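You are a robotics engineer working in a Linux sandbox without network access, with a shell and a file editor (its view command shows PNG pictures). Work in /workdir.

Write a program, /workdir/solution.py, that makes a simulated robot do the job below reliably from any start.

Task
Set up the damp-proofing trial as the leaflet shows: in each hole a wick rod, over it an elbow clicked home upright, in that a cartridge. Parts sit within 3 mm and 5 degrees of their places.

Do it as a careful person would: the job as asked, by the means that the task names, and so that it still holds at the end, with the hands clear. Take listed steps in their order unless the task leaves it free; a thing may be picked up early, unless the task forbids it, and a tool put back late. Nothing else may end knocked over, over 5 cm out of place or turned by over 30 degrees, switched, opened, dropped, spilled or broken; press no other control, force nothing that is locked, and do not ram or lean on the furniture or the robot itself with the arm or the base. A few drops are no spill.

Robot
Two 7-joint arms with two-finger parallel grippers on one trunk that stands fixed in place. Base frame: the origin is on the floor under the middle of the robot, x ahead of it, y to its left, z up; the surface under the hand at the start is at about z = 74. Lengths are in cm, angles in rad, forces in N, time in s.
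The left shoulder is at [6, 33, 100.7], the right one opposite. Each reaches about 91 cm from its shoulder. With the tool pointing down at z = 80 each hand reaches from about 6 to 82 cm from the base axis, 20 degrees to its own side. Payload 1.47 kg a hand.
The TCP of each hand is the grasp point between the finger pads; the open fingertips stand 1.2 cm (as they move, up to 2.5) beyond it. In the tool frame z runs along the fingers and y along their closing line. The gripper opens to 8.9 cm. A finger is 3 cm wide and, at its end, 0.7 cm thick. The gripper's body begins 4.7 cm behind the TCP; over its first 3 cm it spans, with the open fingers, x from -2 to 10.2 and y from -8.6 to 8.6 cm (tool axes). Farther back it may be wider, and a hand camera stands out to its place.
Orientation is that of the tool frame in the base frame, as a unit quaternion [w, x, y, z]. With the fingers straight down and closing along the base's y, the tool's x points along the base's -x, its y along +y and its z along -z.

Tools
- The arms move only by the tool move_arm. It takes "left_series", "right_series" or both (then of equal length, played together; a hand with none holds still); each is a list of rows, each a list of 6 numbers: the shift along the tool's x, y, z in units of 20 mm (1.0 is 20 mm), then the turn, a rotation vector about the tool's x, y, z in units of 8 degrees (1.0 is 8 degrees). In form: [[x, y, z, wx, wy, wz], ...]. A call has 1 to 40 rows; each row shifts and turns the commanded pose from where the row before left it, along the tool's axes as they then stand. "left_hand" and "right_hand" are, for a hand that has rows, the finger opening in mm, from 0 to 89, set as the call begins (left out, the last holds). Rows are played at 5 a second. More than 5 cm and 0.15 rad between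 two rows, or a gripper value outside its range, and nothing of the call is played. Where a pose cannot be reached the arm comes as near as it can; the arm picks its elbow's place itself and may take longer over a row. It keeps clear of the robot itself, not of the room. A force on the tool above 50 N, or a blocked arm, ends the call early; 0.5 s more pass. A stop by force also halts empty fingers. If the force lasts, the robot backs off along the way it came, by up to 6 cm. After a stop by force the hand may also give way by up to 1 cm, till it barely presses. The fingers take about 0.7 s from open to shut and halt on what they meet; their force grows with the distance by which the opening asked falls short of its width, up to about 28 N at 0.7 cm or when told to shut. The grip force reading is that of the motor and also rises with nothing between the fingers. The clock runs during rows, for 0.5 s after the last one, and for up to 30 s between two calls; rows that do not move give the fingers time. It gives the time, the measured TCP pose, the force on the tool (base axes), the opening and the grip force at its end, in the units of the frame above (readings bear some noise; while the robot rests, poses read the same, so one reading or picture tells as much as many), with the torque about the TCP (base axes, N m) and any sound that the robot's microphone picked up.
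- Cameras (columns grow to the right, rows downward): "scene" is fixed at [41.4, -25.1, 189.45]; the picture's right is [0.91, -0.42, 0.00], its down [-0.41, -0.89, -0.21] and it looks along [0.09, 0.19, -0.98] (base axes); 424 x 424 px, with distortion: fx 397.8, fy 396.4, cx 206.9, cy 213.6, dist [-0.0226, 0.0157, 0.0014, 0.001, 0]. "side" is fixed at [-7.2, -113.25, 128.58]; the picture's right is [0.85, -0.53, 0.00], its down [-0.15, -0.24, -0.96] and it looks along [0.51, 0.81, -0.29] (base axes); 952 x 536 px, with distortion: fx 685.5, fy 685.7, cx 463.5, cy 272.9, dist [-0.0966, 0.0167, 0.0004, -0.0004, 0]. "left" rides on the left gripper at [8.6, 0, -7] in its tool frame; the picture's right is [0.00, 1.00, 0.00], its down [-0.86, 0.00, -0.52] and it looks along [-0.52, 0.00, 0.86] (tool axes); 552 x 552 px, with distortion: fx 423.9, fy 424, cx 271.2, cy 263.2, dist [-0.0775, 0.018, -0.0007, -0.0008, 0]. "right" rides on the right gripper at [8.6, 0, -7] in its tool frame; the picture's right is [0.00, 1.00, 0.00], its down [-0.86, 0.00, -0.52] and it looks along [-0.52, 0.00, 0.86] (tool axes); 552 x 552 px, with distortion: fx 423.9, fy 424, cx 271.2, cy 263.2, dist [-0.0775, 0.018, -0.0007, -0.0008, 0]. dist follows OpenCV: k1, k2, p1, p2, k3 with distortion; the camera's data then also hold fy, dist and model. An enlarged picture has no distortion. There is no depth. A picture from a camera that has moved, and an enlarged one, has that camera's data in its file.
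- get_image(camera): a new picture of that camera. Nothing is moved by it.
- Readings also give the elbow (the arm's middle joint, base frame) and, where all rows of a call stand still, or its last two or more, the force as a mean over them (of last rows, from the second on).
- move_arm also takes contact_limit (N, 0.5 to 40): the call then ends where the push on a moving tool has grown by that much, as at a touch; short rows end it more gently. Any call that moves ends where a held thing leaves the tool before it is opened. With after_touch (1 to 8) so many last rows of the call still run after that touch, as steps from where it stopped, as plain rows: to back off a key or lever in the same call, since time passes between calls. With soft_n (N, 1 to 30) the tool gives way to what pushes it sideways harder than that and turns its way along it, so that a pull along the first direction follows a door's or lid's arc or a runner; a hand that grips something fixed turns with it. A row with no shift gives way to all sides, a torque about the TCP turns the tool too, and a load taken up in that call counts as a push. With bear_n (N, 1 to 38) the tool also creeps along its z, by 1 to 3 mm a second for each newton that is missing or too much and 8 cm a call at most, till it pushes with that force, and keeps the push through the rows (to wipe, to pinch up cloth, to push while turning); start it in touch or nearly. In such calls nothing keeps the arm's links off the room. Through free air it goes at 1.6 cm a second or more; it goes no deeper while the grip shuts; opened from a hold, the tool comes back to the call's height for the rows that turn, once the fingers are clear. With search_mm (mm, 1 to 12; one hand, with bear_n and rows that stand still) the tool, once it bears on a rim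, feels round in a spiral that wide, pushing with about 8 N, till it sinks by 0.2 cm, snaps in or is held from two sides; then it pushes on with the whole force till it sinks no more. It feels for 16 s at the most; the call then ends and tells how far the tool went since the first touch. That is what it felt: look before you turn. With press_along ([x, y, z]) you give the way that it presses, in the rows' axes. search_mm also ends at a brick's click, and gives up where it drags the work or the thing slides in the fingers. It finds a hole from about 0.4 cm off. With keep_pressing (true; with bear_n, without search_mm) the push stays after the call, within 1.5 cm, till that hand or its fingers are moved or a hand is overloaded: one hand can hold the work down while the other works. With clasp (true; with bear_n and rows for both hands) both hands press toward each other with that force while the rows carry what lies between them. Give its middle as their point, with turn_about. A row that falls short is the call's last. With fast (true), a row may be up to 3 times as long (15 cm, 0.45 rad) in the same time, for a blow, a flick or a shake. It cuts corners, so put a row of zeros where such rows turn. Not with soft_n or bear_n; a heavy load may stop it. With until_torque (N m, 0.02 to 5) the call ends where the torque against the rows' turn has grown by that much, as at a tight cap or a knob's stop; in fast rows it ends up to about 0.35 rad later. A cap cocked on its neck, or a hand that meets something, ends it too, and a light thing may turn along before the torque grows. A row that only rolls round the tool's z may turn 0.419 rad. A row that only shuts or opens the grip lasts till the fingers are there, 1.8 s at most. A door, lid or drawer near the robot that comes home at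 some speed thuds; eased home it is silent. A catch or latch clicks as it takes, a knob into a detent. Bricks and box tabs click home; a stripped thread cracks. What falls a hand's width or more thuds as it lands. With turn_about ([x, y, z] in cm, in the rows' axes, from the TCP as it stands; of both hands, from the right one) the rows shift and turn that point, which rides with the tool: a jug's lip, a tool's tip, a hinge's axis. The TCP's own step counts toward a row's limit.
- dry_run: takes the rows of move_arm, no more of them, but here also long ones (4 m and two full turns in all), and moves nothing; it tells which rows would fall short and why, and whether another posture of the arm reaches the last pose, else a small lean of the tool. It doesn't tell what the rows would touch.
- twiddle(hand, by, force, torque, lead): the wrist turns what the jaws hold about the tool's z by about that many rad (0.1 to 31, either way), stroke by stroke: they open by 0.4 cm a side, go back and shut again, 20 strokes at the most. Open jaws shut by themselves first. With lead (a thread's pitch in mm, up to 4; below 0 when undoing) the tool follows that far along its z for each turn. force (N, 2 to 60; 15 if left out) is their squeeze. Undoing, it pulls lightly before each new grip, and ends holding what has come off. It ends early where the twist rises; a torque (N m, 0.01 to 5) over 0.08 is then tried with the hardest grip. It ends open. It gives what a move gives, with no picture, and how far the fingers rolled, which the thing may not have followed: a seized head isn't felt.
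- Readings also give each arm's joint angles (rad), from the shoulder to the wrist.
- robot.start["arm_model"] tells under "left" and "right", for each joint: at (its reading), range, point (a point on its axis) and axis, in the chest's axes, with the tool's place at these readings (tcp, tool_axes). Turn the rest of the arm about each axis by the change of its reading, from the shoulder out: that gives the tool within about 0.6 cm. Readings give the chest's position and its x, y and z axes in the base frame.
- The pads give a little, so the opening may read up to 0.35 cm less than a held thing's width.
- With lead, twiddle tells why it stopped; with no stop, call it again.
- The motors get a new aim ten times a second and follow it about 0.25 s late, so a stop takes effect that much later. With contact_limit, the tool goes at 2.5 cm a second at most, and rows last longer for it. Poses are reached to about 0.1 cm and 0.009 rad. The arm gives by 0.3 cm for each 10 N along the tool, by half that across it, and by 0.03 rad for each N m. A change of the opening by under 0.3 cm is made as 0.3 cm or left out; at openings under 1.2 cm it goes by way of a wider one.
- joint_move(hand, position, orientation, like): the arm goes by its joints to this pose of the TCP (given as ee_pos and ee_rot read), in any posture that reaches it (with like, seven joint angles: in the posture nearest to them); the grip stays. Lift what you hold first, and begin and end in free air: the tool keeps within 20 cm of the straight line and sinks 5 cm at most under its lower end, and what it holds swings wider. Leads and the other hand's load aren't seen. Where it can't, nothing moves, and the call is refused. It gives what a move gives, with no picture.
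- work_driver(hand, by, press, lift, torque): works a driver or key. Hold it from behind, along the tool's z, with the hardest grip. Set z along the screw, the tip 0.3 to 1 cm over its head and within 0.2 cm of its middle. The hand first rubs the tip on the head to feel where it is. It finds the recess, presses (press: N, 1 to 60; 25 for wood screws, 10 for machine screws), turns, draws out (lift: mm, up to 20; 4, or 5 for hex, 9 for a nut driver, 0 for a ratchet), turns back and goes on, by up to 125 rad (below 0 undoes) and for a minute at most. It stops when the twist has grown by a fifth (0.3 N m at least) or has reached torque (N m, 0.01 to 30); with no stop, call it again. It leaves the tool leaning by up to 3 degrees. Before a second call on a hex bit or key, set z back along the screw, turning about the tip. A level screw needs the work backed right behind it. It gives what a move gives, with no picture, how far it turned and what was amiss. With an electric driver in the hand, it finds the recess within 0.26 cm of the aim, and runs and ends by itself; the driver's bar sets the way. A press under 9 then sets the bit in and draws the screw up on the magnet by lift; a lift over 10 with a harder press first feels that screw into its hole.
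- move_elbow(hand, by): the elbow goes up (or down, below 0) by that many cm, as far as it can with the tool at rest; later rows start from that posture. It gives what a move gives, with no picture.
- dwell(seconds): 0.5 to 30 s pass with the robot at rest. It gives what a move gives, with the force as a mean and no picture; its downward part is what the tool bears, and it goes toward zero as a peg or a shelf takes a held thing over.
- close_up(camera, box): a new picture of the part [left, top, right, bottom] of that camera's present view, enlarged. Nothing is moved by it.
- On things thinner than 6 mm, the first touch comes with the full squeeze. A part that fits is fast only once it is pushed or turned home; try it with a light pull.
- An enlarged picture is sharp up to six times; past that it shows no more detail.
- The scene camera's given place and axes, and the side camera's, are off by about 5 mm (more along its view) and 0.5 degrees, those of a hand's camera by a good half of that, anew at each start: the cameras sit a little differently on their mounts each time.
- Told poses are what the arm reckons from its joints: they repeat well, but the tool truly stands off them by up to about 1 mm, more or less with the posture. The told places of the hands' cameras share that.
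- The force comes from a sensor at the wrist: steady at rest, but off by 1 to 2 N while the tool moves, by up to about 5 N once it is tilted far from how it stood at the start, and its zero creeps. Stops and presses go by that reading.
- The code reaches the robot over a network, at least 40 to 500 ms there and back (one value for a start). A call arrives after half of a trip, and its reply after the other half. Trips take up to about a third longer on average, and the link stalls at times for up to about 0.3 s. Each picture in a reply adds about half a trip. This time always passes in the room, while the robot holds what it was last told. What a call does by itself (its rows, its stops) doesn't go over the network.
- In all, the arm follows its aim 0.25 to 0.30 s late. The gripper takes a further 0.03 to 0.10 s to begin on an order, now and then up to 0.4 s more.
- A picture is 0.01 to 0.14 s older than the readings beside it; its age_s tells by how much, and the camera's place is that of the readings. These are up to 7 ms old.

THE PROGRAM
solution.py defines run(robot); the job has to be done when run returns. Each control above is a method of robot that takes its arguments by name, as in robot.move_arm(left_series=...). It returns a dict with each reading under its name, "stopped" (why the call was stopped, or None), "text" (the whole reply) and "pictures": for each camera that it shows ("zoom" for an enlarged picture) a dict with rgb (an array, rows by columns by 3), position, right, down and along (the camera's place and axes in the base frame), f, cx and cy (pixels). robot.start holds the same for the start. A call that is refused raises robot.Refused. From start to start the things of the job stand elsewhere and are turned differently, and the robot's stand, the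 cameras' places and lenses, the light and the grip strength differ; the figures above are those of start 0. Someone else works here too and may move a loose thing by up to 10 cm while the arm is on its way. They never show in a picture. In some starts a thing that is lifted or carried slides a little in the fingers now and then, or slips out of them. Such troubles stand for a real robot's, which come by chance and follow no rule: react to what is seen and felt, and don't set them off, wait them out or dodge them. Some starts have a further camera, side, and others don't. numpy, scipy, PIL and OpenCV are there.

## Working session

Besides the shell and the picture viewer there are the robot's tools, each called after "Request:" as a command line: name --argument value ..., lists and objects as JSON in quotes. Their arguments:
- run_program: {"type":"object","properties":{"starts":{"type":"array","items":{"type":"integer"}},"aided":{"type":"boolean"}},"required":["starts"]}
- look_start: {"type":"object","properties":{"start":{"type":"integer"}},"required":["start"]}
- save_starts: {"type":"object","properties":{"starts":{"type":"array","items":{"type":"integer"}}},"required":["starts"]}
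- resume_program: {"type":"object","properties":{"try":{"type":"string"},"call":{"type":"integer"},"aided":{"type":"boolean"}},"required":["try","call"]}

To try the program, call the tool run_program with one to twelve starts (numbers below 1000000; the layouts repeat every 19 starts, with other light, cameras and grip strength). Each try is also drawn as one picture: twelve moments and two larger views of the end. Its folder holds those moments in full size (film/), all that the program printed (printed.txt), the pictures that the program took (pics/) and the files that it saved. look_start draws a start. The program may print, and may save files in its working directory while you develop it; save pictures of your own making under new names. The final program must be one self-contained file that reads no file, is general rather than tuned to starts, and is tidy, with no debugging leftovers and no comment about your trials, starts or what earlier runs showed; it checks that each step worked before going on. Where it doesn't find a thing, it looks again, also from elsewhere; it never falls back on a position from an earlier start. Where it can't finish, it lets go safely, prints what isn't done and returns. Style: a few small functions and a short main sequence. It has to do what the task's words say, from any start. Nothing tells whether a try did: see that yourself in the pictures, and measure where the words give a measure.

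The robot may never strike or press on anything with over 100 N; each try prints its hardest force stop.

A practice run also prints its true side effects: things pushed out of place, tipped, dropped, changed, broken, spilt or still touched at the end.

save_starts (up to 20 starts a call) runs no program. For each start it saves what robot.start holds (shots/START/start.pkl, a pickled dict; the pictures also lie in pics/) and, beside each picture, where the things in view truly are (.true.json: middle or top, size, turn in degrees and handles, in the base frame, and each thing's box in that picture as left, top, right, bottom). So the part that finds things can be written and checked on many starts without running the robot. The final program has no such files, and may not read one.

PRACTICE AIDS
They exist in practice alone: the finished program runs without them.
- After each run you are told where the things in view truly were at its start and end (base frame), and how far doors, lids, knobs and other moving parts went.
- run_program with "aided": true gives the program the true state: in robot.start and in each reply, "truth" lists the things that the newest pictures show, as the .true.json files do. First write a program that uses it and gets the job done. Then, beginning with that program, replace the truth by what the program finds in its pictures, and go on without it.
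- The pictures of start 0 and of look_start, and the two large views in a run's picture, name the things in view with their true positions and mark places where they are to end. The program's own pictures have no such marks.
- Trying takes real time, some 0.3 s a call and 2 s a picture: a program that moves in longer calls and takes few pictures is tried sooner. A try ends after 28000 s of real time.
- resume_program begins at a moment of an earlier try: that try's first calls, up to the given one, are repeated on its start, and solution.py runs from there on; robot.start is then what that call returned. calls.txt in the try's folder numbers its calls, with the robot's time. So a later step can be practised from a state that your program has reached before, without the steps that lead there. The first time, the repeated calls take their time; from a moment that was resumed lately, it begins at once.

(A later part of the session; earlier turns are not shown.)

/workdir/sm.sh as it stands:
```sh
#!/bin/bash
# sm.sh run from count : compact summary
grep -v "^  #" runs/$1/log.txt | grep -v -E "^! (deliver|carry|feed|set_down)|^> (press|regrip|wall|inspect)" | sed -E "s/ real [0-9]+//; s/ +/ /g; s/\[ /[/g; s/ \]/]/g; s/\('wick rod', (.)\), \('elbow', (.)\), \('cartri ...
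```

Request:
run_program --starts '[50,51,52,53,54,55,56,57,58,59,60,61]'

```text
start 50: the program ran to its end; ended at 1114 s after 607 calls; force stops 0; side effects: none; picture: runs/029_start50/film.png
truly, at the start (base frame, cm): wick rod middle [34.8, 32.9, 76.0], turned -98.0 degrees; fluid cartridge middle [44.3, -9.1, 81.2], turned 163.0 degrees; wick rod middle [34.2, 28.5, 76.0], turned -98.0 degrees; fluid cartridge middle [30.0, -7.0, 81.2], turned 134.0 degrees; wick rod middle [33.6, 24.2, 76.0], turned -98.0 degrees; fluid cartridge middle [48.2, -33.5, 81.2], turned 112.0 degrees; wick rod middle [33.0, 19.7, 76.0], turned -98.0 degrees; fluid cartridge middle [32.0, -34.6, 81.2], turned -113.0 degrees; wick rod middle [32.4, 15.2, 76.0], turned -98.0 degrees; fluid cartridge middle [33.8, -15.9, 81.2], turned 20.0 degrees; feed elbow middle [35.7, 58.8, 76.5], turned -75.0 degrees; feed elbow middle [30.0, 50.0, 76.5], turned -97.0 degrees; feed elbow middle [31.5, 43.6, 76.5], turned -100.0 degrees; feed elbow middle [56.1, 53.6, 76.5], turned -123.0 degrees; feed elbow middle [41.4, 40.8, 76.5], turned -94.0 degrees; wick rest middle [33.6, 24.1, 74.9], turned -98.0 degrees
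truly, at the end (base frame, cm): wick rod middle [53.8, -7.0, 80.9], turned 90.0 degrees; fluid cartridge middle [46.3, 23.0, 89.4], turned -164.0 degrees; wick rod middle [53.8, 3.0, 80.9], turned -91.0 degrees; fluid cartridge middle [46.3, -7.0, 89.5], turned 165.0 degrees; wick rod middle [53.8, 13.0, 80.9], turned -91.0 degrees; fluid cartridge middle [46.3, 13.0, 89.5], turned 158.0 degrees; wick rod middle [53.8, 23.0, 80.9], turned -91.0 degrees; fluid cartridge middle [46.2, 33.0, 89.5], turned -42.0 degrees; wick rod middle [53.8, 33.0, 80.9], turned -90.0 degrees; fluid cartridge middle [46.4, 3.1, 89.5], turned 34.0 degrees; feed elbow middle [48.5, -7.0, 82.3], turned -90.0 degrees; feed elbow middle [48.5, 3.0, 82.3], turned -90.0 degrees; feed elbow middle [48.5, 13.0, 82.3], turned -90.0 degrees; feed elbow middle [48.5, 23.0, 82.3], turned -90.0 degrees; feed elbow middle [48.5, 33.0, 82.3], turned -90.0 degrees
Setback: the cartridge is not where it was

start 51: the program ran to its end; ended at 899 s after 541 calls; force stops 0; side effects: none; picture: runs/029_start51/film.png
truly, at the start (base frame, cm): wick rod middle [29.6, 9.6, 76.0], turned -90.0 degrees; fluid cartridge middle [43.6, -4.4, 81.2], turned 113.0 degrees; wick rod middle [29.6, 5.1, 76.0], turned -90.0 degrees; fluid cartridge middle [37.8, -32.8, 81.2], turned -166.0 degrees; wick rod middle [29.6, 0.7, 76.0], turned -90.0 degrees; fluid cartridge middle [62.6, -31.1, 81.2], turned 53.0 degrees; wick rod middle [29.6, -3.8, 76.0], turned -90.0 degrees; fluid cartridge middle [62.3, -17.6, 81.2], turned -89.0 degrees; wick rod middle [29.6, -8.3, 76.0], turned -90.0 degrees; fluid cartridge middle [39.7, 9.0, 81.2], turned 72.0 degrees; feed elbow middle [38.0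, 58.7, 76.5], turned -82.0 degrees; feed elbow middle [27.7, 46.3, 76.5], turned -66.0 degrees; feed elbow middle [38.7, 27.7, 76.5], turned -55.0 degrees; feed elbow middle [29.8, 36.1, 76.5], turned -113.0 degrees; feed elbow middle [49.4, 46.0, 76.5], turned -92.0 degrees; cartridge block middle [39.0, -23.0, 75.4], turned -90.0 degrees
truly, at the end (base frame, cm): wick rod middle [48.8, 23.0, 80.9], turned -90.0 degrees; fluid cartridge middle [41.3, 3.0, 89.4], turned 113.0 degrees; wick rod middle [48.7, 33.0, 80.9], turned -90.0 degrees; fluid cartridge middle [41.3, 12.9, 89.5], turned -121.0 degrees; wick rod middle [48.8, 13.0, 80.9], turned -90.0 degrees; fluid cartridge middle [41.3, -7.0, 89.4], turned 83.0 degrees; wick rod middle [48.8, 3.0, 80.9], turned -90.0 degrees; fluid cartridge middle [41.3, 23.0, 89.5], turned -43.0 degrees; wick rod middle [48.8, -7.0, 80.9], turned -90.0 degrees; fluid cartridge middle [41.3, 33.0, 89.5], turned 117.0 degrees; feed elbow middle [43.5, 13.0, 82.3], turned -90.0 degrees; feed elbow middle [43.5, 3.0, 82.3], turned -90.0 degrees; feed elbow middle [43.5, 33.0, 82.3], turned -90.0 degrees; feed elbow middle [43.5, 23.0, 82.3], turned -90.0 degrees; feed elbow middle [43.5, -7.0, 82.3], turned -90.0 degrees

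start 52: the program ran to its end; ended at 953 s after 536 calls; force stops 0; side effects: none; picture: runs/029_start52/film.png
truly, at the start (base frame, cm): wick rod middle [44.8, 18.9, 76.0], turned -83.0 degrees; fluid cartridge middle [44.4, -47.7, 81.2], turned -142.0 degrees; wick rod middle [45.3, 14.4, 76.0], turned -83.0 degrees; fluid cartridge middle [53.4, -24.1, 81.2], turned 71.0 degrees; wick rod middle [45.8, 10.1, 76.0], turned -83.0 degrees; fluid cartridge middle [70.7, -30.8, 81.2], turned -109.0 degrees; wick rod middle [46.4, 5.6, 76.0], turned -83.0 degrees; fluid cartridge middle [51.8, -9.3, 81.2], turned 76.0 degrees; wick rod middle [46.9, 1.2, 76.0], turned -83.0 degrees; fluid cartridge middle [46.0, -21.6, 81.2], turned -99.0 degrees; feed elbow middle [38.5, 40.1, 76.5], turned -105.0 degrees; feed elbow middle [35.8, 32.2, 76.5], turned -96.0 degrees; feed elbow middle [34.7, 24.6, 76.5], turned -64.0 degrees; feed elbow middle [51.1, 35.2, 76.5], turned -94.0 degrees; feed elbow middle [48.1, 25.8, 76.5], turned -101.0 degrees; wick rest middle [45.8, 10.0, 74.9], turned -83.0 degrees
truly, at the end (base frame, cm): wick rod middle [58.7, -22.0, 80.9], turned -90.0 degrees; fluid cartridge middle [51.3, 8.0, 89.5], turned -82.0 degrees; wick rod middle [58.8, -12.0, 80.9], turned -90.0 degrees; fluid cartridge middle [51.3, -2.0, 89.5], turned 101.0 degrees; wick rod middle [58.8, -2.0, 80.9], turned -90.0 degrees; fluid cartridge middle [51.3, 18.0, 89.4], turned -63.0 degrees; wick rod middle [58.8, 18.0, 80.9], turned -90.0 degrees; fluid cartridge middle [51.3, -22.0, 89.5], turned 61.0 degrees; wick rod middle [58.8, 8.0, 80.9], turned -90.0 degrees; fluid cartridge middle [51.3, -12.0, 89.5], turned -83.0 degrees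; feed elbow middle [53.5, -2.0, 82.3], turned -90.0 degrees; feed elbow middle [53.5, -22.0, 82.3], turned -90.0 degrees; feed elbow middle [53.5, 8.0, 82.3], turned -90.0 degrees; feed elbow middle [53.5, -12.0, 82.3], turned -90.0 degrees; feed elbow middle [53.5, 18.0, 82.3], turned -90.0 degrees

start 53: the program ran to its end; ended at 953 s after 559 calls; force stops 0; side effects: none; picture: runs/029_start53/film.png
truly, at the start (base frame, cm): wick rod middle [39.6, 22.3, 76.0], turned -84.0 degrees; fluid cartridge middle [44.9, -13.5, 81.2], turned 114.0 degrees; wick rod middle [40.1, 17.8, 76.0], turned -84.0 degrees; fluid cartridge middle [65.3, -14.4, 81.2], turned 138.0 degrees; wick rod middle [40.6, 13.5, 76.0], turned -84.0 degrees; fluid cartridge middle [49.6, -45.9, 81.2], turned -85.0 degrees; wick rod middle [41.1, 9.0, 76.0], turned -84.0 degrees; fluid cartridge middle [32.6, -18.7, 81.2], turned 33.0 degrees; wick rod middle [41.5, 4.5, 76.0], turned -84.0 degrees; fluid cartridge middle [40.8, -45.3, 81.2], turned 43.0 degrees; feed elbow middle [37.2, 45.1, 76.5], turned -102.0 degrees; feed elbow middle [31.5, 36.6, 76.5], turned -87.0 degrees; feed elbow middle [32.0, 31.5, 76.5], turned -79.0 degrees; feed elbow middle [48.0, 42.1, 76.5], turned -68.0 degrees; feed elbow middle [49.2, 34.8, 76.5], turned -69.0 degrees; wick rest middle [40.6, 13.4, 74.9], turned -84.0 degrees
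truly, at the end (base frame, cm): wick rod middle [53.8, -17.0, 80.9], turned -90.0 degrees; fluid cartridge middle [46.3, -17.0, 89.5], turned 99.0 degrees; wick rod middle [53.8, 23.0, 80.9], turned -90.0 degrees; fluid cartridge middle [46.3, 23.0, 89.5], turned -177.0 degrees; wick rod middle [53.8, 13.0, 80.9], turned -90.0 degrees; fluid cartridge middle [46.3, -7.0, 89.5], turned -40.0 degrees; wick rod middle [53.8, -7.0, 80.9], turned -90.0 degrees; fluid cartridge middle [46.3, 13.0, 89.5], turned 49.0 degrees; wick rod middle [53.8, 3.0, 80.9], turned -90.0 degrees; fluid cartridge middle [46.2, 3.0, 89.4], turned 103.0 degrees; feed elbow middle [48.5, 13.0, 82.3], turned -90.0 degrees; feed elbow middle [48.5, -17.0, 82.3], turned -90.0 degrees; feed elbow middle [48.5, -7.0, 82.3], turned -90.0 degrees; feed elbow middle [48.5, 23.0, 82.3], turned -90.0 degrees; feed elbow middle [48.5, 3.0, 82.3], turned -90.0 degrees
Setback: the elbow is not where it was

start 54: the program ran to its end; ended at 877 s after 559 calls; force stops 0; side effects: none; picture: runs/029_start54/film.png
truly, at the start (base frame, cm): wick rod middle [38.6, 19.7, 76.0], turned -102.0 degrees; fluid cartridge middle [50.1, -17.5, 81.2], turned -179.0 degrees; wick rod middle [37.6, 15.3, 76.0], turned -102.0 degrees; fluid cartridge middle [46.8, -36.2, 81.2], turned -112.0 degrees; wick rod middle [36.7, 11.1, 76.0], turned -102.0 degrees; fluid cartridge middle [37.6, -16.5, 81.2], turned 157.0 degrees; wick rod middle [35.7, 6.7, 76.0], turned -102.0 degrees; fluid cartridge middle [49.6, -6.7, 81.2], turned -92.0 degrees; wick rod middle [34.8, 2.3, 76.0], turned -102.0 degrees; fluid cartridge middle [54.7, -37.8, 81.2], turned -103.0 degrees; feed elbow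 middle [37.6, 48.9, 76.5], turned -98.0 degrees; feed elbow middle [37.6, 28.4, 76.5], turned -84.0 degrees; feed elbow middle [48.9, 30.3, 76.5], turned -70.0 degrees; feed elbow middle [59.4, 41.4, 76.5], turned -67.0 degrees; feed elbow middle [44.4, 40.3, 76.5], turned -69.0 degrees; wick rest middle [36.7, 11.0, 74.9], turned -102.0 degrees
truly, at the end (base frame, cm): wick rod middle [58.8, -12.0, 80.9], turned -90.0 degrees; fluid cartridge middle [51.3, -1.9, 89.5], turned -164.0 degrees; wick rod middle [58.8, -2.0, 80.9], turned -90.0 degrees; fluid cartridge middle [51.3, 18.0, 89.5], turned -52.0 degrees; wick rod middle [58.8, 8.0, 80.9], turned -90.0 degrees; fluid cartridge middle [51.3, -12.0, 89.5], turned 157.0 degrees; wick rod middle [58.8, 18.0, 80.9], turned -90.0 degrees; fluid cartridge middle [51.3, 28.0, 89.5], turned -77.0 degrees; wick rod middle [58.8, 28.0, 80.9], turned -90.0 degrees; fluid cartridge middle [51.3, 8.0, 89.5], turned -58.0 degrees; feed elbow middle [53.5, -2.0, 82.3], turned -90.0 degrees; feed elbow middle [53.5, 18.0, 82.3], turned -90.0 degrees; feed elbow middle [53.5, 28.0, 82.3], turned -90.0 degrees; feed elbow middle [53.5, -12.0, 82.3], turned -90.0 degrees; feed elbow middle [53.5, 8.0, 82.3], turned -90.0 degrees

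start 55: the program ran to its end; ended at 948 s after 540 calls; force stops 0; side effects: none; picture: runs/029_start55/film.png
truly, at the start (base frame, cm): wick rod middle [46.7, 21.5, 76.0], turned -109.0 degrees; fluid cartridge middle [58.2, -37.0, 81.2], turned 31.0 degrees; wick rod middle [45.2, 17.2, 76.0], turned -109.0 degrees; fluid cartridge middle [45.9, -40.4, 81.2], turned -29.0 degrees; wick rod middle [43.8, 13.1, 76.0], turned -109.0 degrees; fluid cartridge middle [55.6, -4.8, 81.2], turned 103.0 degrees; wick rod middle [42.4, 8.8, 76.0], turned -109.0 degrees; fluid cartridge middle [51.8, -15.9, 81.2], turned -48.0 degrees; wick rod middle [40.9, 4.5, 76.0], turned -109.0 degrees; fluid cartridge middle [74.4, -31.7, 81.2], turned -13.0 degrees; feed elbow middle [53.9, 56.6, 76.5], turned -84.0 degrees; feed elbow middle [41.8, 46.1, 76.5], turned -103.0 degrees; feed elbow middle [41.2, 34.4, 76.5], turned -78.0 degrees; feed elbow middle [57.8, 46.9, 76.5], turned -60.0 degrees; feed elbow middle [54.2, 38.6, 76.5], turned -110.0 degrees; wick rest middle [43.8, 13.0, 74.9], turned -109.0 degrees
truly, at the end (base frame, cm): wick rod middle [63.8, 8.0, 80.9], turned 90.0 degrees; fluid cartridge middle [56.2, 17.9, 89.5], turned 76.0 degrees; wick rod middle [63.8, -12.0, 80.9], turned -90.0 degrees; fluid cartridge middle [56.3, 8.0, 89.4], turned 16.0 degrees; wick rod middle [63.8, -2.0, 80.9], turned -90.0 degrees; fluid cartridge middle [56.2, -12.0, 89.5], turned 88.0 degrees; wick rod middle [63.8, 18.0, 80.9], turned -90.0 degrees; fluid cartridge middle [56.3, -2.0, 89.5], turned -33.0 degrees; wick rod middle [63.7, 28.0, 80.9], turned -90.0 degrees; fluid cartridge middle [56.3, 27.9, 89.5], turned 32.0 degrees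; feed elbow middle [58.5, -2.0, 82.3], turned -90.0 degrees; feed elbow middle [58.5, 18.0, 82.3], turned -90.0 degrees; feed elbow middle [58.5, 28.0, 82.3], turned -90.0 degrees; feed elbow middle [58.5, -12.0, 82.3], turned -90.0 degrees; feed elbow middle [58.5, 8.0, 82.3], turned -90.0 degrees
Setback: the elbow is not where it was

start 56: the program ran to its end; ended at 888 s after 550 calls; force stops 0; side effects: none; picture: runs/029_start56/film.png
truly, at the start (base frame, cm): wick rod middle [40.0, 9.2, 76.0], turned -98.0 degrees; fluid cartridge middle [53.4, -49.1, 81.2], turned -71.0 degrees; wick rod middle [39.4, 4.7, 76.0], turned -98.0 degrees; fluid cartridge middle [36.4, -20.9, 81.2], turned -113.0 degrees; wick rod middle [38.8, 0.4, 76.0], turned -98.0 degrees; fluid cartridge middle [74.7, -33.3, 81.2], turned -105.0 degrees; wick rod middle [38.2, -4.1, 76.0], turned -98.0 degrees; fluid cartridge middle [46.1, -50.6, 81.2], turned 33.0 degrees; wick rod middle [37.6, -8.5, 76.0], turned -98.0 degrees; fluid cartridge middle [34.3, -28.5, 81.2], turned -96.0 degrees; feed elbow middle [40.9, 42.4, 76.5], turned -103.0 degrees; feed elbow middle [35.7, 35.3, 76.5], turned -82.0 degrees; feed elbow middle [45.4, 18.9, 76.5], turned -111.0 degrees; feed elbow middle [52.1, 35.6, 76.5], turned -86.0 degrees; feed elbow middle [50.8, 27.5, 76.5], turned -78.0 degrees; wick rest middle [38.8, 0.3, 74.9], turned -98.0 degrees
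truly, at the end (base frame, cm): wick rod middle [58.8, -22.0, 80.9], turned -90.0 degrees; fluid cartridge middle [51.3, 8.0, 89.4], turned -9.0 degrees; wick rod middle [58.8, -12.0, 80.9], turned -90.0 degrees; fluid cartridge middle [51.2, -12.0, 89.5], turned -98.0 degrees; wick rod middle [58.8, 18.0, 80.9], turned -90.0 degrees; fluid cartridge middle [51.3, 18.0, 89.5], turned -54.0 degrees; wick rod middle [58.8, 8.0, 80.9], turned -90.0 degrees; fluid cartridge middle [51.4, -2.0, 89.5], turned 93.0 degrees; wick rod middle [58.8, -2.0, 80.9], turned -90.0 degrees; fluid cartridge middle [51.2, -22.0, 89.5], turned -96.0 degrees; feed elbow middle [53.5, -12.0, 82.3], turned -90.0 degrees; feed elbow middle [53.5, 8.0, 82.3], turned -90.0 degrees; feed elbow middle [53.5, 18.0, 82.3], turned -90.0 degrees; feed elbow middle [53.5, -2.0, 82.3], turned -90.0 degrees; feed elbow middle [53.5, -22.0, 82.3], turned -90.0 degrees

start 57: the program ran to its end; ended at 1008 s after 537 calls; force stops 0; side effects: none; picture: runs/029_start57/film.png
truly, at the start (base frame, cm): wick rod middle [41.5, 13.2, 76.0], turned -88.0 degrees; fluid cartridge middle [70.7, -39.0, 81.2], turned 169.0 degrees; wick rod middle [41.7, 8.7, 76.0], turned -88.0 degrees; fluid cartridge middle [54.7, -19.8, 81.2], turned -169.0 degrees; wick rod middle [41.8, 4.4, 76.0], turned -88.0 degrees; fluid cartridge middle [53.9, -1.0, 81.2], turned 83.0 degrees; wick rod middle [41.9, -0.1, 76.0], turned -88.0 degrees; fluid cartridge middle [48.8, -45.1, 81.2], turned 31.0 degrees; wick rod middle [42.0, -4.6, 76.0], turned -88.0 degrees; fluid cartridge middle [71.8, -30.5, 81.2], turned 113.0 degrees; feed elbow middle [49.7, 45.7, 76.5], turned -114.0 degrees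; feed elbow middle [41.3, 24.6, 76.5], turned -83.0 degrees; feed elbow middle [41.2, 33.1, 76.5], turned -67.0 degrees; feed elbow middle [58.9, 40.8, 76.5], turned -81.0 degrees; feed elbow middle [55.1, 22.8, 76.5], turned -72.0 degrees; wick rest middle [41.8, 4.3, 74.9], turned -88.0 degrees
truly, at the end (base frame, cm): wick rod middle [63.7, -17.0, 80.9], turned -90.0 degrees; fluid cartridge middle [56.3, -7.0, 89.5], turned -161.0 degrees; wick rod middle [63.8, 13.0, 80.9], turned -90.0 degrees; fluid cartridge middle [56.3, 13.0, 89.5], turned -154.0 degrees; wick rod middle [63.8, 23.0, 80.9], turned -90.0 degrees; fluid cartridge middle [56.3, 23.0, 89.5], turned 113.0 degrees; wick rod middle [63.8, 3.0, 80.9], turned -90.0 degrees; fluid cartridge middle [56.3, 3.0, 89.4], turned 76.0 degrees; wick rod middle [63.8, -7.0, 80.9], turned -90.0 degrees; fluid cartridge middle [56.3, -17.0, 89.5], turned 128.0 degrees; feed elbow middle [58.5, -17.0, 82.3], turned -90.0 degrees; feed elbow middle [58.5, 13.0, 82.3], turned -90.0 degrees; feed elbow middle [58.5, 3.0, 82.3], turned -90.0 degrees; feed elbow middle [58.5, -7.0, 82.3], turned -90.0 degrees; feed elbow middle [58.5, 23.0, 82.3], turned -90.0 degrees

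start 58: the program ran to its end; ended at 970 s after 597 calls; force stops 0; side effects: none; picture: runs/029_start58/film.png
truly, at the start (base frame, cm): wick rod middle [30.9, 29.1, 76.0], turned -74.0 degrees; fluid cartridge middle [27.3, -25.9, 81.2], turned 77.0 degrees; wick rod middle [32.1, 24.7, 76.0], turned -74.0 degrees; fluid cartridge middle [44.6, 1.1, 81.2], turned -161.0 degrees; wick rod middle [33.3, 20.5, 76.0], turned -74.0 degrees; fluid cartridge middle [44.8, -22.1, 81.6], turned -89.0 degrees; wick rod middle [34.5, 16.2, 76.0], turned -74.0 degrees; fluid cartridge middle [41.4, -30.4, 81.2], turned 124.0 degrees; wick rod middle [35.7, 11.9, 76.0], turned -74.0 degrees; fluid cartridge middle [44.8, -11.1, 81.2], turned -66.0 degrees; feed elbow middle [34.4, 58.0, 76.5], turned -63.0 degrees; feed elbow middle [30.9, 46.2, 76.5], turned -95.0 degrees; feed elbow middle [38.8, 36.8, 76.5], turned -106.0 degrees; feed elbow middle [44.8, 51.1, 76.5], turned -86.0 degrees; feed elbow middle [40.4, 45.6, 76.5], turned -97.0 degrees; cartridge block middle [44.8, -22.1, 75.4], turned -89.0 degrees
truly, at the end (base frame, cm): wick rod middle [53.8, -7.0, 80.9], turned -90.0 degrees; fluid cartridge middle [46.3, 33.1, 89.5], turned 152.0 degrees; wick rod middle [53.8, 3.0, 80.9], turned -90.0 degrees; fluid cartridge middle [46.4, -7.0, 89.5], turned -172.0 degrees; wick rod middle [53.8, 33.0, 80.9], turned -90.0 degrees; fluid cartridge middle [46.3, 23.0, 89.5], turned -50.0 degrees; wick rod middle [53.8, 23.0, 80.9], turned -90.0 degrees; fluid cartridge middle [46.4, 13.0, 89.5], turned 172.0 degrees; wick rod middle [53.7, 13.0, 80.9], turned -90.0 degrees; fluid cartridge middle [46.4, 3.0, 89.5], turned -51.0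 degrees; feed elbow middle [48.5, 3.0, 82.3], turned -90.0 degrees; feed elbow middle [48.5, -7.0, 82.3], turned -90.0 degrees; feed elbow middle [48.5, 33.0, 82.3], turned -90.0 degrees; feed elbow middle [48.5, 23.0, 82.3], turned -90.0 degrees; feed elbow middle [48.5, 13.0, 82.3], turned -90.0 degrees
Setback: the elbow is not where it was
Setback: stopped in row 14 (left hand): the held thing left

start 59: the program ran to its end; ended at 983 s after 560 calls; force stops 0; side effects: none; picture: runs/029_start59/film.png
truly, at the start (base frame, cm): wick rod middle [39.4, 14.7, 76.0], turned -101.0 degrees; fluid cartridge middle [43.2, -14.8, 81.2], turned 63.0 degrees; wick rod middle [38.5, 10.3, 76.0], turned -101.0 degrees; fluid cartridge middle [35.2, -17.4, 81.2], turned -39.0 degrees; wick rod middle [37.7, 6.0, 76.0], turned -101.0 degrees; fluid cartridge middle [68.4, -9.2, 81.2], turned -88.0 degrees; wick rod middle [36.8, 1.6, 76.0], turned -101.0 degrees; fluid cartridge middle [45.1, -8.3, 76.1], turned 91.0 degrees; wick rod middle [35.9, -2.8, 76.0], turned -101.0 degrees; fluid cartridge middle [46.3, -41.0, 81.2], turned -60.0 degrees; feed elbow middle [45.1, 49.6, 76.5], turned -111.0 degrees; feed elbow middle [37.8, 37.7, 76.5], turned -74.0 degrees; feed elbow middle [41.2, 25.9, 76.5], turned -99.0 degrees; feed elbow middle [58.8, 41.0, 76.5], turned -73.0 degrees; feed elbow middle [49.4, 32.0, 76.5], turned -102.0 degrees; cartridge block middle [49.0, -33.0, 75.4], turned -90.0 degrees
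truly, at the end (base frame, cm): wick rod middle [58.8, -17.0, 80.9], turned -90.0 degrees; fluid cartridge middle [51.2, 12.9, 89.5], turned 78.0 degrees; wick rod middle [58.8, -7.0, 80.9], turned -90.0 degrees; fluid cartridge middle [51.2, -7.0, 89.5], turned -39.0 degrees; wick rod middle [58.8, 3.0, 80.9], turned -90.0 degrees; fluid cartridge middle [51.2, 23.0, 89.5], turned -43.0 degrees; wick rod middle [58.8, 13.0, 80.9], turned -90.0 degrees; fluid cartridge middle [51.2, -17.0, 89.5], turned -82.0 degrees; wick rod middle [58.8, 23.0, 80.9], turned -90.0 degrees; fluid cartridge middle [51.2, 3.0, 89.5], turned -15.0 degrees; feed elbow middle [53.5, -17.0, 82.3], turned -90.0 degrees; feed elbow middle [53.5, 3.0, 82.3], turned -90.0 degrees; feed elbow middle [53.5, 13.0, 82.3], turned -90.0 degrees; feed elbow middle [53.5, -7.0, 82.3], turned -90.0 degrees; feed elbow middle [53.5, 23.0, 82.3], turned -90.0 degrees

start 60: the program ran to its end; ended at 864 s after 541 calls; force stops 0; side effects: none; picture: runs/029_start60/film.png
truly, at the start (base frame, cm): wick rod middle [45.6, 12.4, 76.0], turned -92.0 degrees; fluid cartridge middle [55.8, 6.8, 81.2], turned 33.0 degrees; wick rod middle [45.4, 7.9, 76.0], turned -92.0 degrees; fluid cartridge middle [46.2, -14.4, 81.2], turned 8.0 degrees; wick rod middle [45.2, 3.5, 76.0], turned -92.0 degrees; fluid cartridge middle [53.5, -11.4, 81.2], turned -6.0 degrees; wick rod middle [45.1, -1.0, 76.0], turned -92.0 degrees; fluid cartridge middle [44.6, -31.9, 81.2], turned 90.0 degrees; wick rod middle [44.9, -5.5, 76.0], turned -92.0 degrees; fluid cartridge middle [65.7, -17.4, 81.2], turned 33.0 degrees; feed elbow middle [50.8, 58.6, 76.5], turned -60.0 degrees; feed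 elbow middle [40.5, 49.4, 76.5], turned -116.0 degrees; feed elbow middle [40.8, 36.3, 76.5], turned -103.0 degrees; feed elbow middle [64.6, 54.5, 76.5], turned -77.0 degrees; feed elbow middle [60.1, 44.4, 76.5], turned -76.0 degrees; wick rest middle [45.2, 3.4, 74.9], turned -92.0 degrees
truly, at the end (base frame, cm): wick rod middle [63.8, -7.0, 80.9], turned -90.0 degrees; fluid cartridge middle [56.3, -7.0, 89.5], turned 17.0 degrees; wick rod middle [63.8, 3.0, 80.9], turned -90.0 degrees; fluid cartridge middle [56.3, 12.9, 89.5], turned 22.0 degrees; wick rod middle [63.8, 23.0, 80.9], turned -90.0 degrees; fluid cartridge middle [56.3, 22.9, 89.5], turned 23.0 degrees; wick rod middle [63.8, 33.0, 80.9], turned -90.0 degrees; fluid cartridge middle [56.3, 33.1, 89.5], turned 149.0 degrees; wick rod middle [63.8, 13.0, 80.9], turned -90.0 degrees; fluid cartridge middle [56.3, 2.9, 89.4], turned 48.0 degrees; feed elbow middle [58.5, 23.0, 82.3], turned -90.0 degrees; feed elbow middle [58.5, 33.0, 82.3], turned -90.0 degrees; feed elbow middle [58.5, 13.0, 82.3], turned -90.0 degrees; feed elbow middle [58.5, 3.0, 82.3], turned -90.0 degrees; feed elbow middle [58.5, -7.0, 82.3], turned -90.0 degrees

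start 61: the program ran to its end; ended at 1691 s after 832 calls; force stops 0; side effects: none; picture: runs/029_start61/film.png
truly, at the start (base frame, cm): wick rod middle [46.4, 22.3, 76.0], turned -88.0 degrees; fluid cartridge middle [76.2, -36.6, 81.2], turned -133.0 degrees; wick rod middle [46.5, 17.8, 76.0], turned -88.0 degrees; fluid cartridge middle [56.3, -38.9, 81.2], turned -24.0 degrees; wick rod middle [46.7, 13.5, 76.0], turned -88.0 degrees; fluid cartridge middle [60.3, 1.0, 81.2], turned 36.0 degrees; wick rod middle [46.8, 9.0, 76.0], turned -88.0 degrees; fluid cartridge middle [51.6, -13.1, 81.2], turned 24.0 degrees; wick rod middle [47.0, 4.5, 76.0], turned -88.0 degrees; fluid cartridge middle [60.0, -12.2, 81.2], turned 69.0 degrees; feed elbow middle [46.0, 49.3, 76.5], turned -61.0 degrees; feed elbow middle [58.1, 29.2, 76.5], turned -53.0 degrees; feed elbow middle [48.0, 38.0, 76.5], turned -83.0 degrees; feed elbow middle [63.4, 49.5, 76.5], turned -61.0 degrees; feed elbow middle [63.5, 41.5, 76.5], turned -98.0 degrees; wick rest middle [46.7, 13.4, 74.9], turned -88.0 degrees
truly, at the end (base frame, cm): wick rod middle [68.8, -12.0, 80.9], turned -90.0 degrees; fluid cartridge middle [61.3, 28.1, 89.4], turned -88.0 degrees; wick rod middle [68.8, -2.0, 80.9], turned -90.0 degrees; fluid cartridge middle [61.3, -12.0, 89.5], turned -81.0 degrees; wick rod middle [68.8, 8.0, 80.9], turned -90.0 degrees; fluid cartridge middle [61.3, -2.0, 89.5], turned -12.0 degrees; wick rod middle [68.7, 18.0, 80.9], turned -90.0 degrees; fluid cartridge middle [61.2, 18.0, 89.5], turned 39.0 degrees; wick rod middle [68.8, 28.0, 80.9], turned -90.0 degrees; fluid cartridge middle [61.3, 8.1, 89.5], turned 78.0 degrees; feed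 elbow middle [63.5, -12.0, 82.3], turned -90.0 degrees; feed elbow middle [63.5, 28.0, 82.3], turned -90.0 degrees; feed elbow middle [63.5, 8.0, 82.3], turned -90.0 degrees; feed elbow middle [63.5, 18.0, 82.3], turned -90.0 degrees; feed elbow middle [63.5, -2.0, 82.3], turned -90.0 degrees
Setback: stopped in row 14 (left hand): the held thing left 
Setback: stopped in row 8 (left hand): the held thing left t
Setback: the elbow is not where it was
Setback: stopped in row 15 (left hand): the held thing left 
Setback: the elbow is not where it was
Setback: stopped in row 22 (right hand): the held thing left
```

```bash
cd /workdir && ls && ./sm.sh 029_start61 1 200 | cut -c1-220
```

```text
base.py
build.py
cam.py
data.py
dbg.py
ed.py
kin.py
mont.py
pics
runs
seg.py
shots
shots.py
sm.sh
solution.py
src
start0
t1.py
t10.py
t11.py
t12.py
t13.py
t14.py
t15.py
t16.py
t17.py
t18.py
t19.py
t2.py
t20.py
t21.py
t22.py
t23.py
t24.py
t25.py
t26.py
t27.py
t28.py
t29.py
t3.py
t30.py
t31.py
t32.py
t33.py
t34.py
t35.py
t36.py
t37.py
t38.py
t39.py
t4.py
t40.py
t41.py
t42.py
t43.py
t44.py
t45.py
t46.py
t47.py
t48.py
t49.py
t5.py
t50.py
t6.py
t7.py
t8.py
t9.py
truth.py
v
walls.py
1:survey wall [66. 7.97 74.] -0.5139706423884093 [555, ('wick rest', 1), ('rack', 1)]
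2:> stock [555]
3:== t48 right cartridge at [51.54 -13.05 81.23] -> [67.53 -44.04 74.] grip 0 [-45. -0. -0.] [-75.5 0. -0.] open 6.2 6.2
4:> gs [0.02 0.05 0.04] turn [-0.05 -0.37 -0.01] est [67.6 -44.04 83.66]
5:== t97 right cartridge at [60.03 -12.22 81.24] -> [83.69 -26.19 74.] grip 4 [-165. -33. -0.] [179.5 -33. 0.] open 6.2 6.2
6:> gs [-0.03 0.04 0.14] turn [0.11 0.06 0.08] est [83.74 -26.24 83.62]
7:== t141 left cartridge at [60.44 0.86 81.23] -> [80.3 41.85 74.] grip 4 [150. -33. -0.] [-165.5 -33. 0.] open 6.2 6.2
8:P Setback: stopped in row 14 (left hand): the held thing left the tool; the commanded pose is now the measured one
9:> locate elbow 3 shot 12 known propped True est [54.67 31.49 76.58]
10:> locate cartridge 3 shot 15 patch [59.98 30.04 77.] propped True est [63.91 31.69 76.1]
11:> stock [555]
12:== t259 left wick rod at [46.88 4.74 76.] -> 4 grip 0 [1.8 4. -0.] [-0.5 4. -0.] open 3.2 3.2
13:> gs [0.16 -0.02 0.03] turn [0.02 -0.08 0.12] est [57.92 27.95 80.96]
14:== t308 left wick rod at [47.05 8.94 76.] -> 3 grip 0 [1.8 4. -0.] [-0. 4. -0.] open 3.2 3.2
15:> gs [0.1 0. 0.02] turn [0.01 0.01 0.07] est [57.98 17.93 80.97]
16:== t356 left wick rod at [46.69 13.42 76.] -> 2 grip 0 [1.9 4. 0.] [-0. 4. -0.] open 3.2 3.2
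17:> gs [0.13 -0.01 0.05] turn [0.01 -0.11 0.02] est [57.96 7.96 80.89]
18:== t412 right wick rod at [46.55 17.79 76.] -> 1 grip 6 [1.9 12. 0.] [-0. 12. -0.] open 3.2 3.2
19:> gs [-0.02 0.02 0.01] turn [0.01 0.34 0.1] est [58.07 -2.02 80.9]
20:== t457 right wick rod at [46.41 22.3 76.] -> 0 grip 0 [2. 4. -0.] [-0. 4. 0.1] open 3.2 3.2
21:> gs [0. -0.02 0.05] turn [0. 0.38 -0.02] est [58.09 -12.03 80.88]
22:== t519 left elbow at [54.66 31.27 76.62] -> 4 grip 0 [93.8 5.3 -0.4] [-0. 4. 0.1] open 4.35 4.35
23:> gs [0.16 -0.03 -0.03] turn [-0.09 -0.11 -0.04] est [57.24 27.95 82.29]
24:== t561 left elbow at [63.33 49.76 76.55] -> 3 grip 0 [28.8 4. 0.] [-0. 4. -0.] open 4.35 4.35
25:> gs [0.08 0.03 -0.05] turn [0.1 -0.76 0.04] est [57.29 17.94 82.31]
26:== t605 left elbow at [46.14 49.15 76.55] -> 2 grip 0 [29.2 4. -0.] [-0. 4. -0.] open 4.35 4.35
27:P Setback: stopped in row 8 (left hand): the held thing left the tool; the commanded pose is now the measured one
28:> locate elbow 3 shot 48 patch [48.48 41.02 77.] propped True est [54.5 40.63 75.7]
29:> stock [555]
30:== t656 left elbow at [48.19 38.07 76.55] -> 2 grip 0 [6.6 4. 0.] [-0. 4. -0.] open 4.35 4.35
31:> gs [-0.02 -0.02 -0.01] turn [0.09 -0.91 -0.09] est [57.4 7.95 82.36]
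32:== t712 left elbow at [54.62 40.38 75.69] -> [49.64 35.35 75.2] grip rescue [-13.7 0. -7.3] [-89.2 29.4 15.] open 4.7 3.4000000000000004
33:! check_pick: the elbow is not where it was
34:! take: the elbow is not where it was
35:P Setback: the elbow is not where it was
36:> locate elbow 3 shot 56 known propped False est [54.16 40.9 75.27]
37:> stock [555]
38:== t749 left elbow at [63.56 41.49 76.56] -> [51.64 -6.02 75.17] grip 4 [81.6 0. -0.] [90. -0. -0.] open 4.7 4.7
39:> gs [0.14 -0.06 -0.02] turn [0.11 0.16 0.05] est [54.01 -6.18 79.08]
40:== t786 left cartridge at [63.96 31.63 76.11] -> [79.16 41.98 76.1] grip rescue [-89. 20. -2.3] [-0. 20. -0.] open 6.2 6.2
41:P Setback: stopped in row 15 (left hand): the held thing left the tool; the commanded pose is now the measured one
42:> locate cartridge 3 shot 65 known propped True est [61.27 40.99 76.11]
43:> stock [555]
44:== t844 left elbow at [53.48 -6.54 76.55] -> 1 grip 0 [-3.2 4. -0.] [-0. 4. -0.] open 4.35 4.35
45:> gs [-0.02 -0.02 -0.02] turn [0.01 -0.94 -0.04] est [57.4 -2.02 82.31]
46:== t880 left elbow at [54.45 40.77 75.28] -> [49.64 -6.65 75.2] grip rescue [-87.4 0. 3.] [180. -0. 3.] open 3.35 4.35
47:! check_pick: the elbow is not where it was
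48:! take: the elbow is not where it was
49:P Setback: the elbow is not where it was
50:> locate elbow 3 shot 72 known propped True est [53.03 41.82 75.38]
51:> stock [555]
52:== t915 left elbow at [53.08 41.82 75.38] -> [49.64 -6.65 75.2] grip rescue [-72.4 0. 1.7] [180. 0.4 3.] open 4.35 4.35
53:> gs [0.06 -0.17 0.09] turn [0.07 -0.01 -0.07] est [52.01 -7.79 77.71]
54:== t964 right elbow at [51.92 -8.02 75.27] -> [47.64 -10.02 75.17] grip 15 [90. 42. -0.] [90. -45. -0.] open 3.7 4.7
55:> gs [-0.05 0. -0.01] turn [-0.15 0.68 0.05] est [49.92 -9.95 78.91]
56:== t999 right elbow at [49.92 -10.02 76.55] -> 0 grip 0 [-0. 4. -0.] [-0. 4. 0.1] open 4.35 4.35
57:> gs [0.02 0.01 -0.03] turn [-0.01 -0.21 0.02] est [57.44 -12.05 82.3]
58:== t1045 right cartridge at [76.02 -36.6 81.24] -> 4 grip 4 [-180. -33. -0.] [-135. -33. -0.1] open 6.2 6.2
59:> gs [-0.06 0.14 0.01] turn [0.23 0.39 0.15] est [61.32 27.9 94.76]
60:== t1103 right cartridge at [56.17 -38.85 81.23] -> 3 grip 4 [-180. -33. 0.] [-135. -33. -0.1] open 6.2 6.2
61:P Setback: stopped in row 22 (right hand): the held thing left the tool; the commanded pose is now the measured one
62:> locate cartridge 3 shot 91 known propped False est [54.41 8.11 76.09]
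63:> stock [555]
64:== t1158 right cartridge at [67.51 -44.08 81.24] -> 3 grip 4 [179.5 -33. 0.] [-135. -33. -0.1] open 6.2 6.2
65:> gs [-0.07 0.08 0.07] turn [0.08 0.02 0.06] est [61.27 17.95 94.8]
66:== t1215 right cartridge at [83.79 -26.11 81.24] -> 2 grip 4 [179.5 -33. 0.] [-150. -33. -0.1] open 6.2 6.2
67:> gs [-0.17 0.07 0.18] turn [0.09 0.32 0.06] est [61.31 7.89 94.63]
68:== t1280 left cartridge at [61.27 40.84 76.11] -> [52.05 26.68 76.1] grip rescue [-145. -0. -0.6] [-90. -0.1 -0.] open 5.2 6.2
69:> gs [0.13 -0.07 0.08] turn [0.02 -0.13 0.26] est [51.96 34.05 78.59]
70:== t1314 left cartridge at [52.05 33.91 76.11] -> 1 grip 3 [90. -59.9 0.] [30. 30. -0.] open 6.2 6.2
71:> gs [0.12 -0.03 0.07] turn [-0.07 -0.1 0.04] est [61.27 -2.1 94.81]
72:> stock [555]
73:== t1541 left cartridge at [54.33 8.02 76.09] -> [49.92 -15.26 76.1] grip rescue [102.6 -52.3 -15.] [90. -55. -0.] open 4.9 6.2
74:> gs [-0.05 -0.02 0.3] turn [-0. 0. 0.04] SLID est [50.03 -8.23 78.36]
75:== t1601 left cartridge at [49.92 -8.02 76.1] -> 0 grip 5 [90. -45. -0.] [-0. 45. -0.] open 6.2 6.2
76:> gs [0.12 0. 0.2] turn [-0.12 -0.31 0.12] est [61.26 -12.06 94.8]
77:END t1691 cpu 176
```

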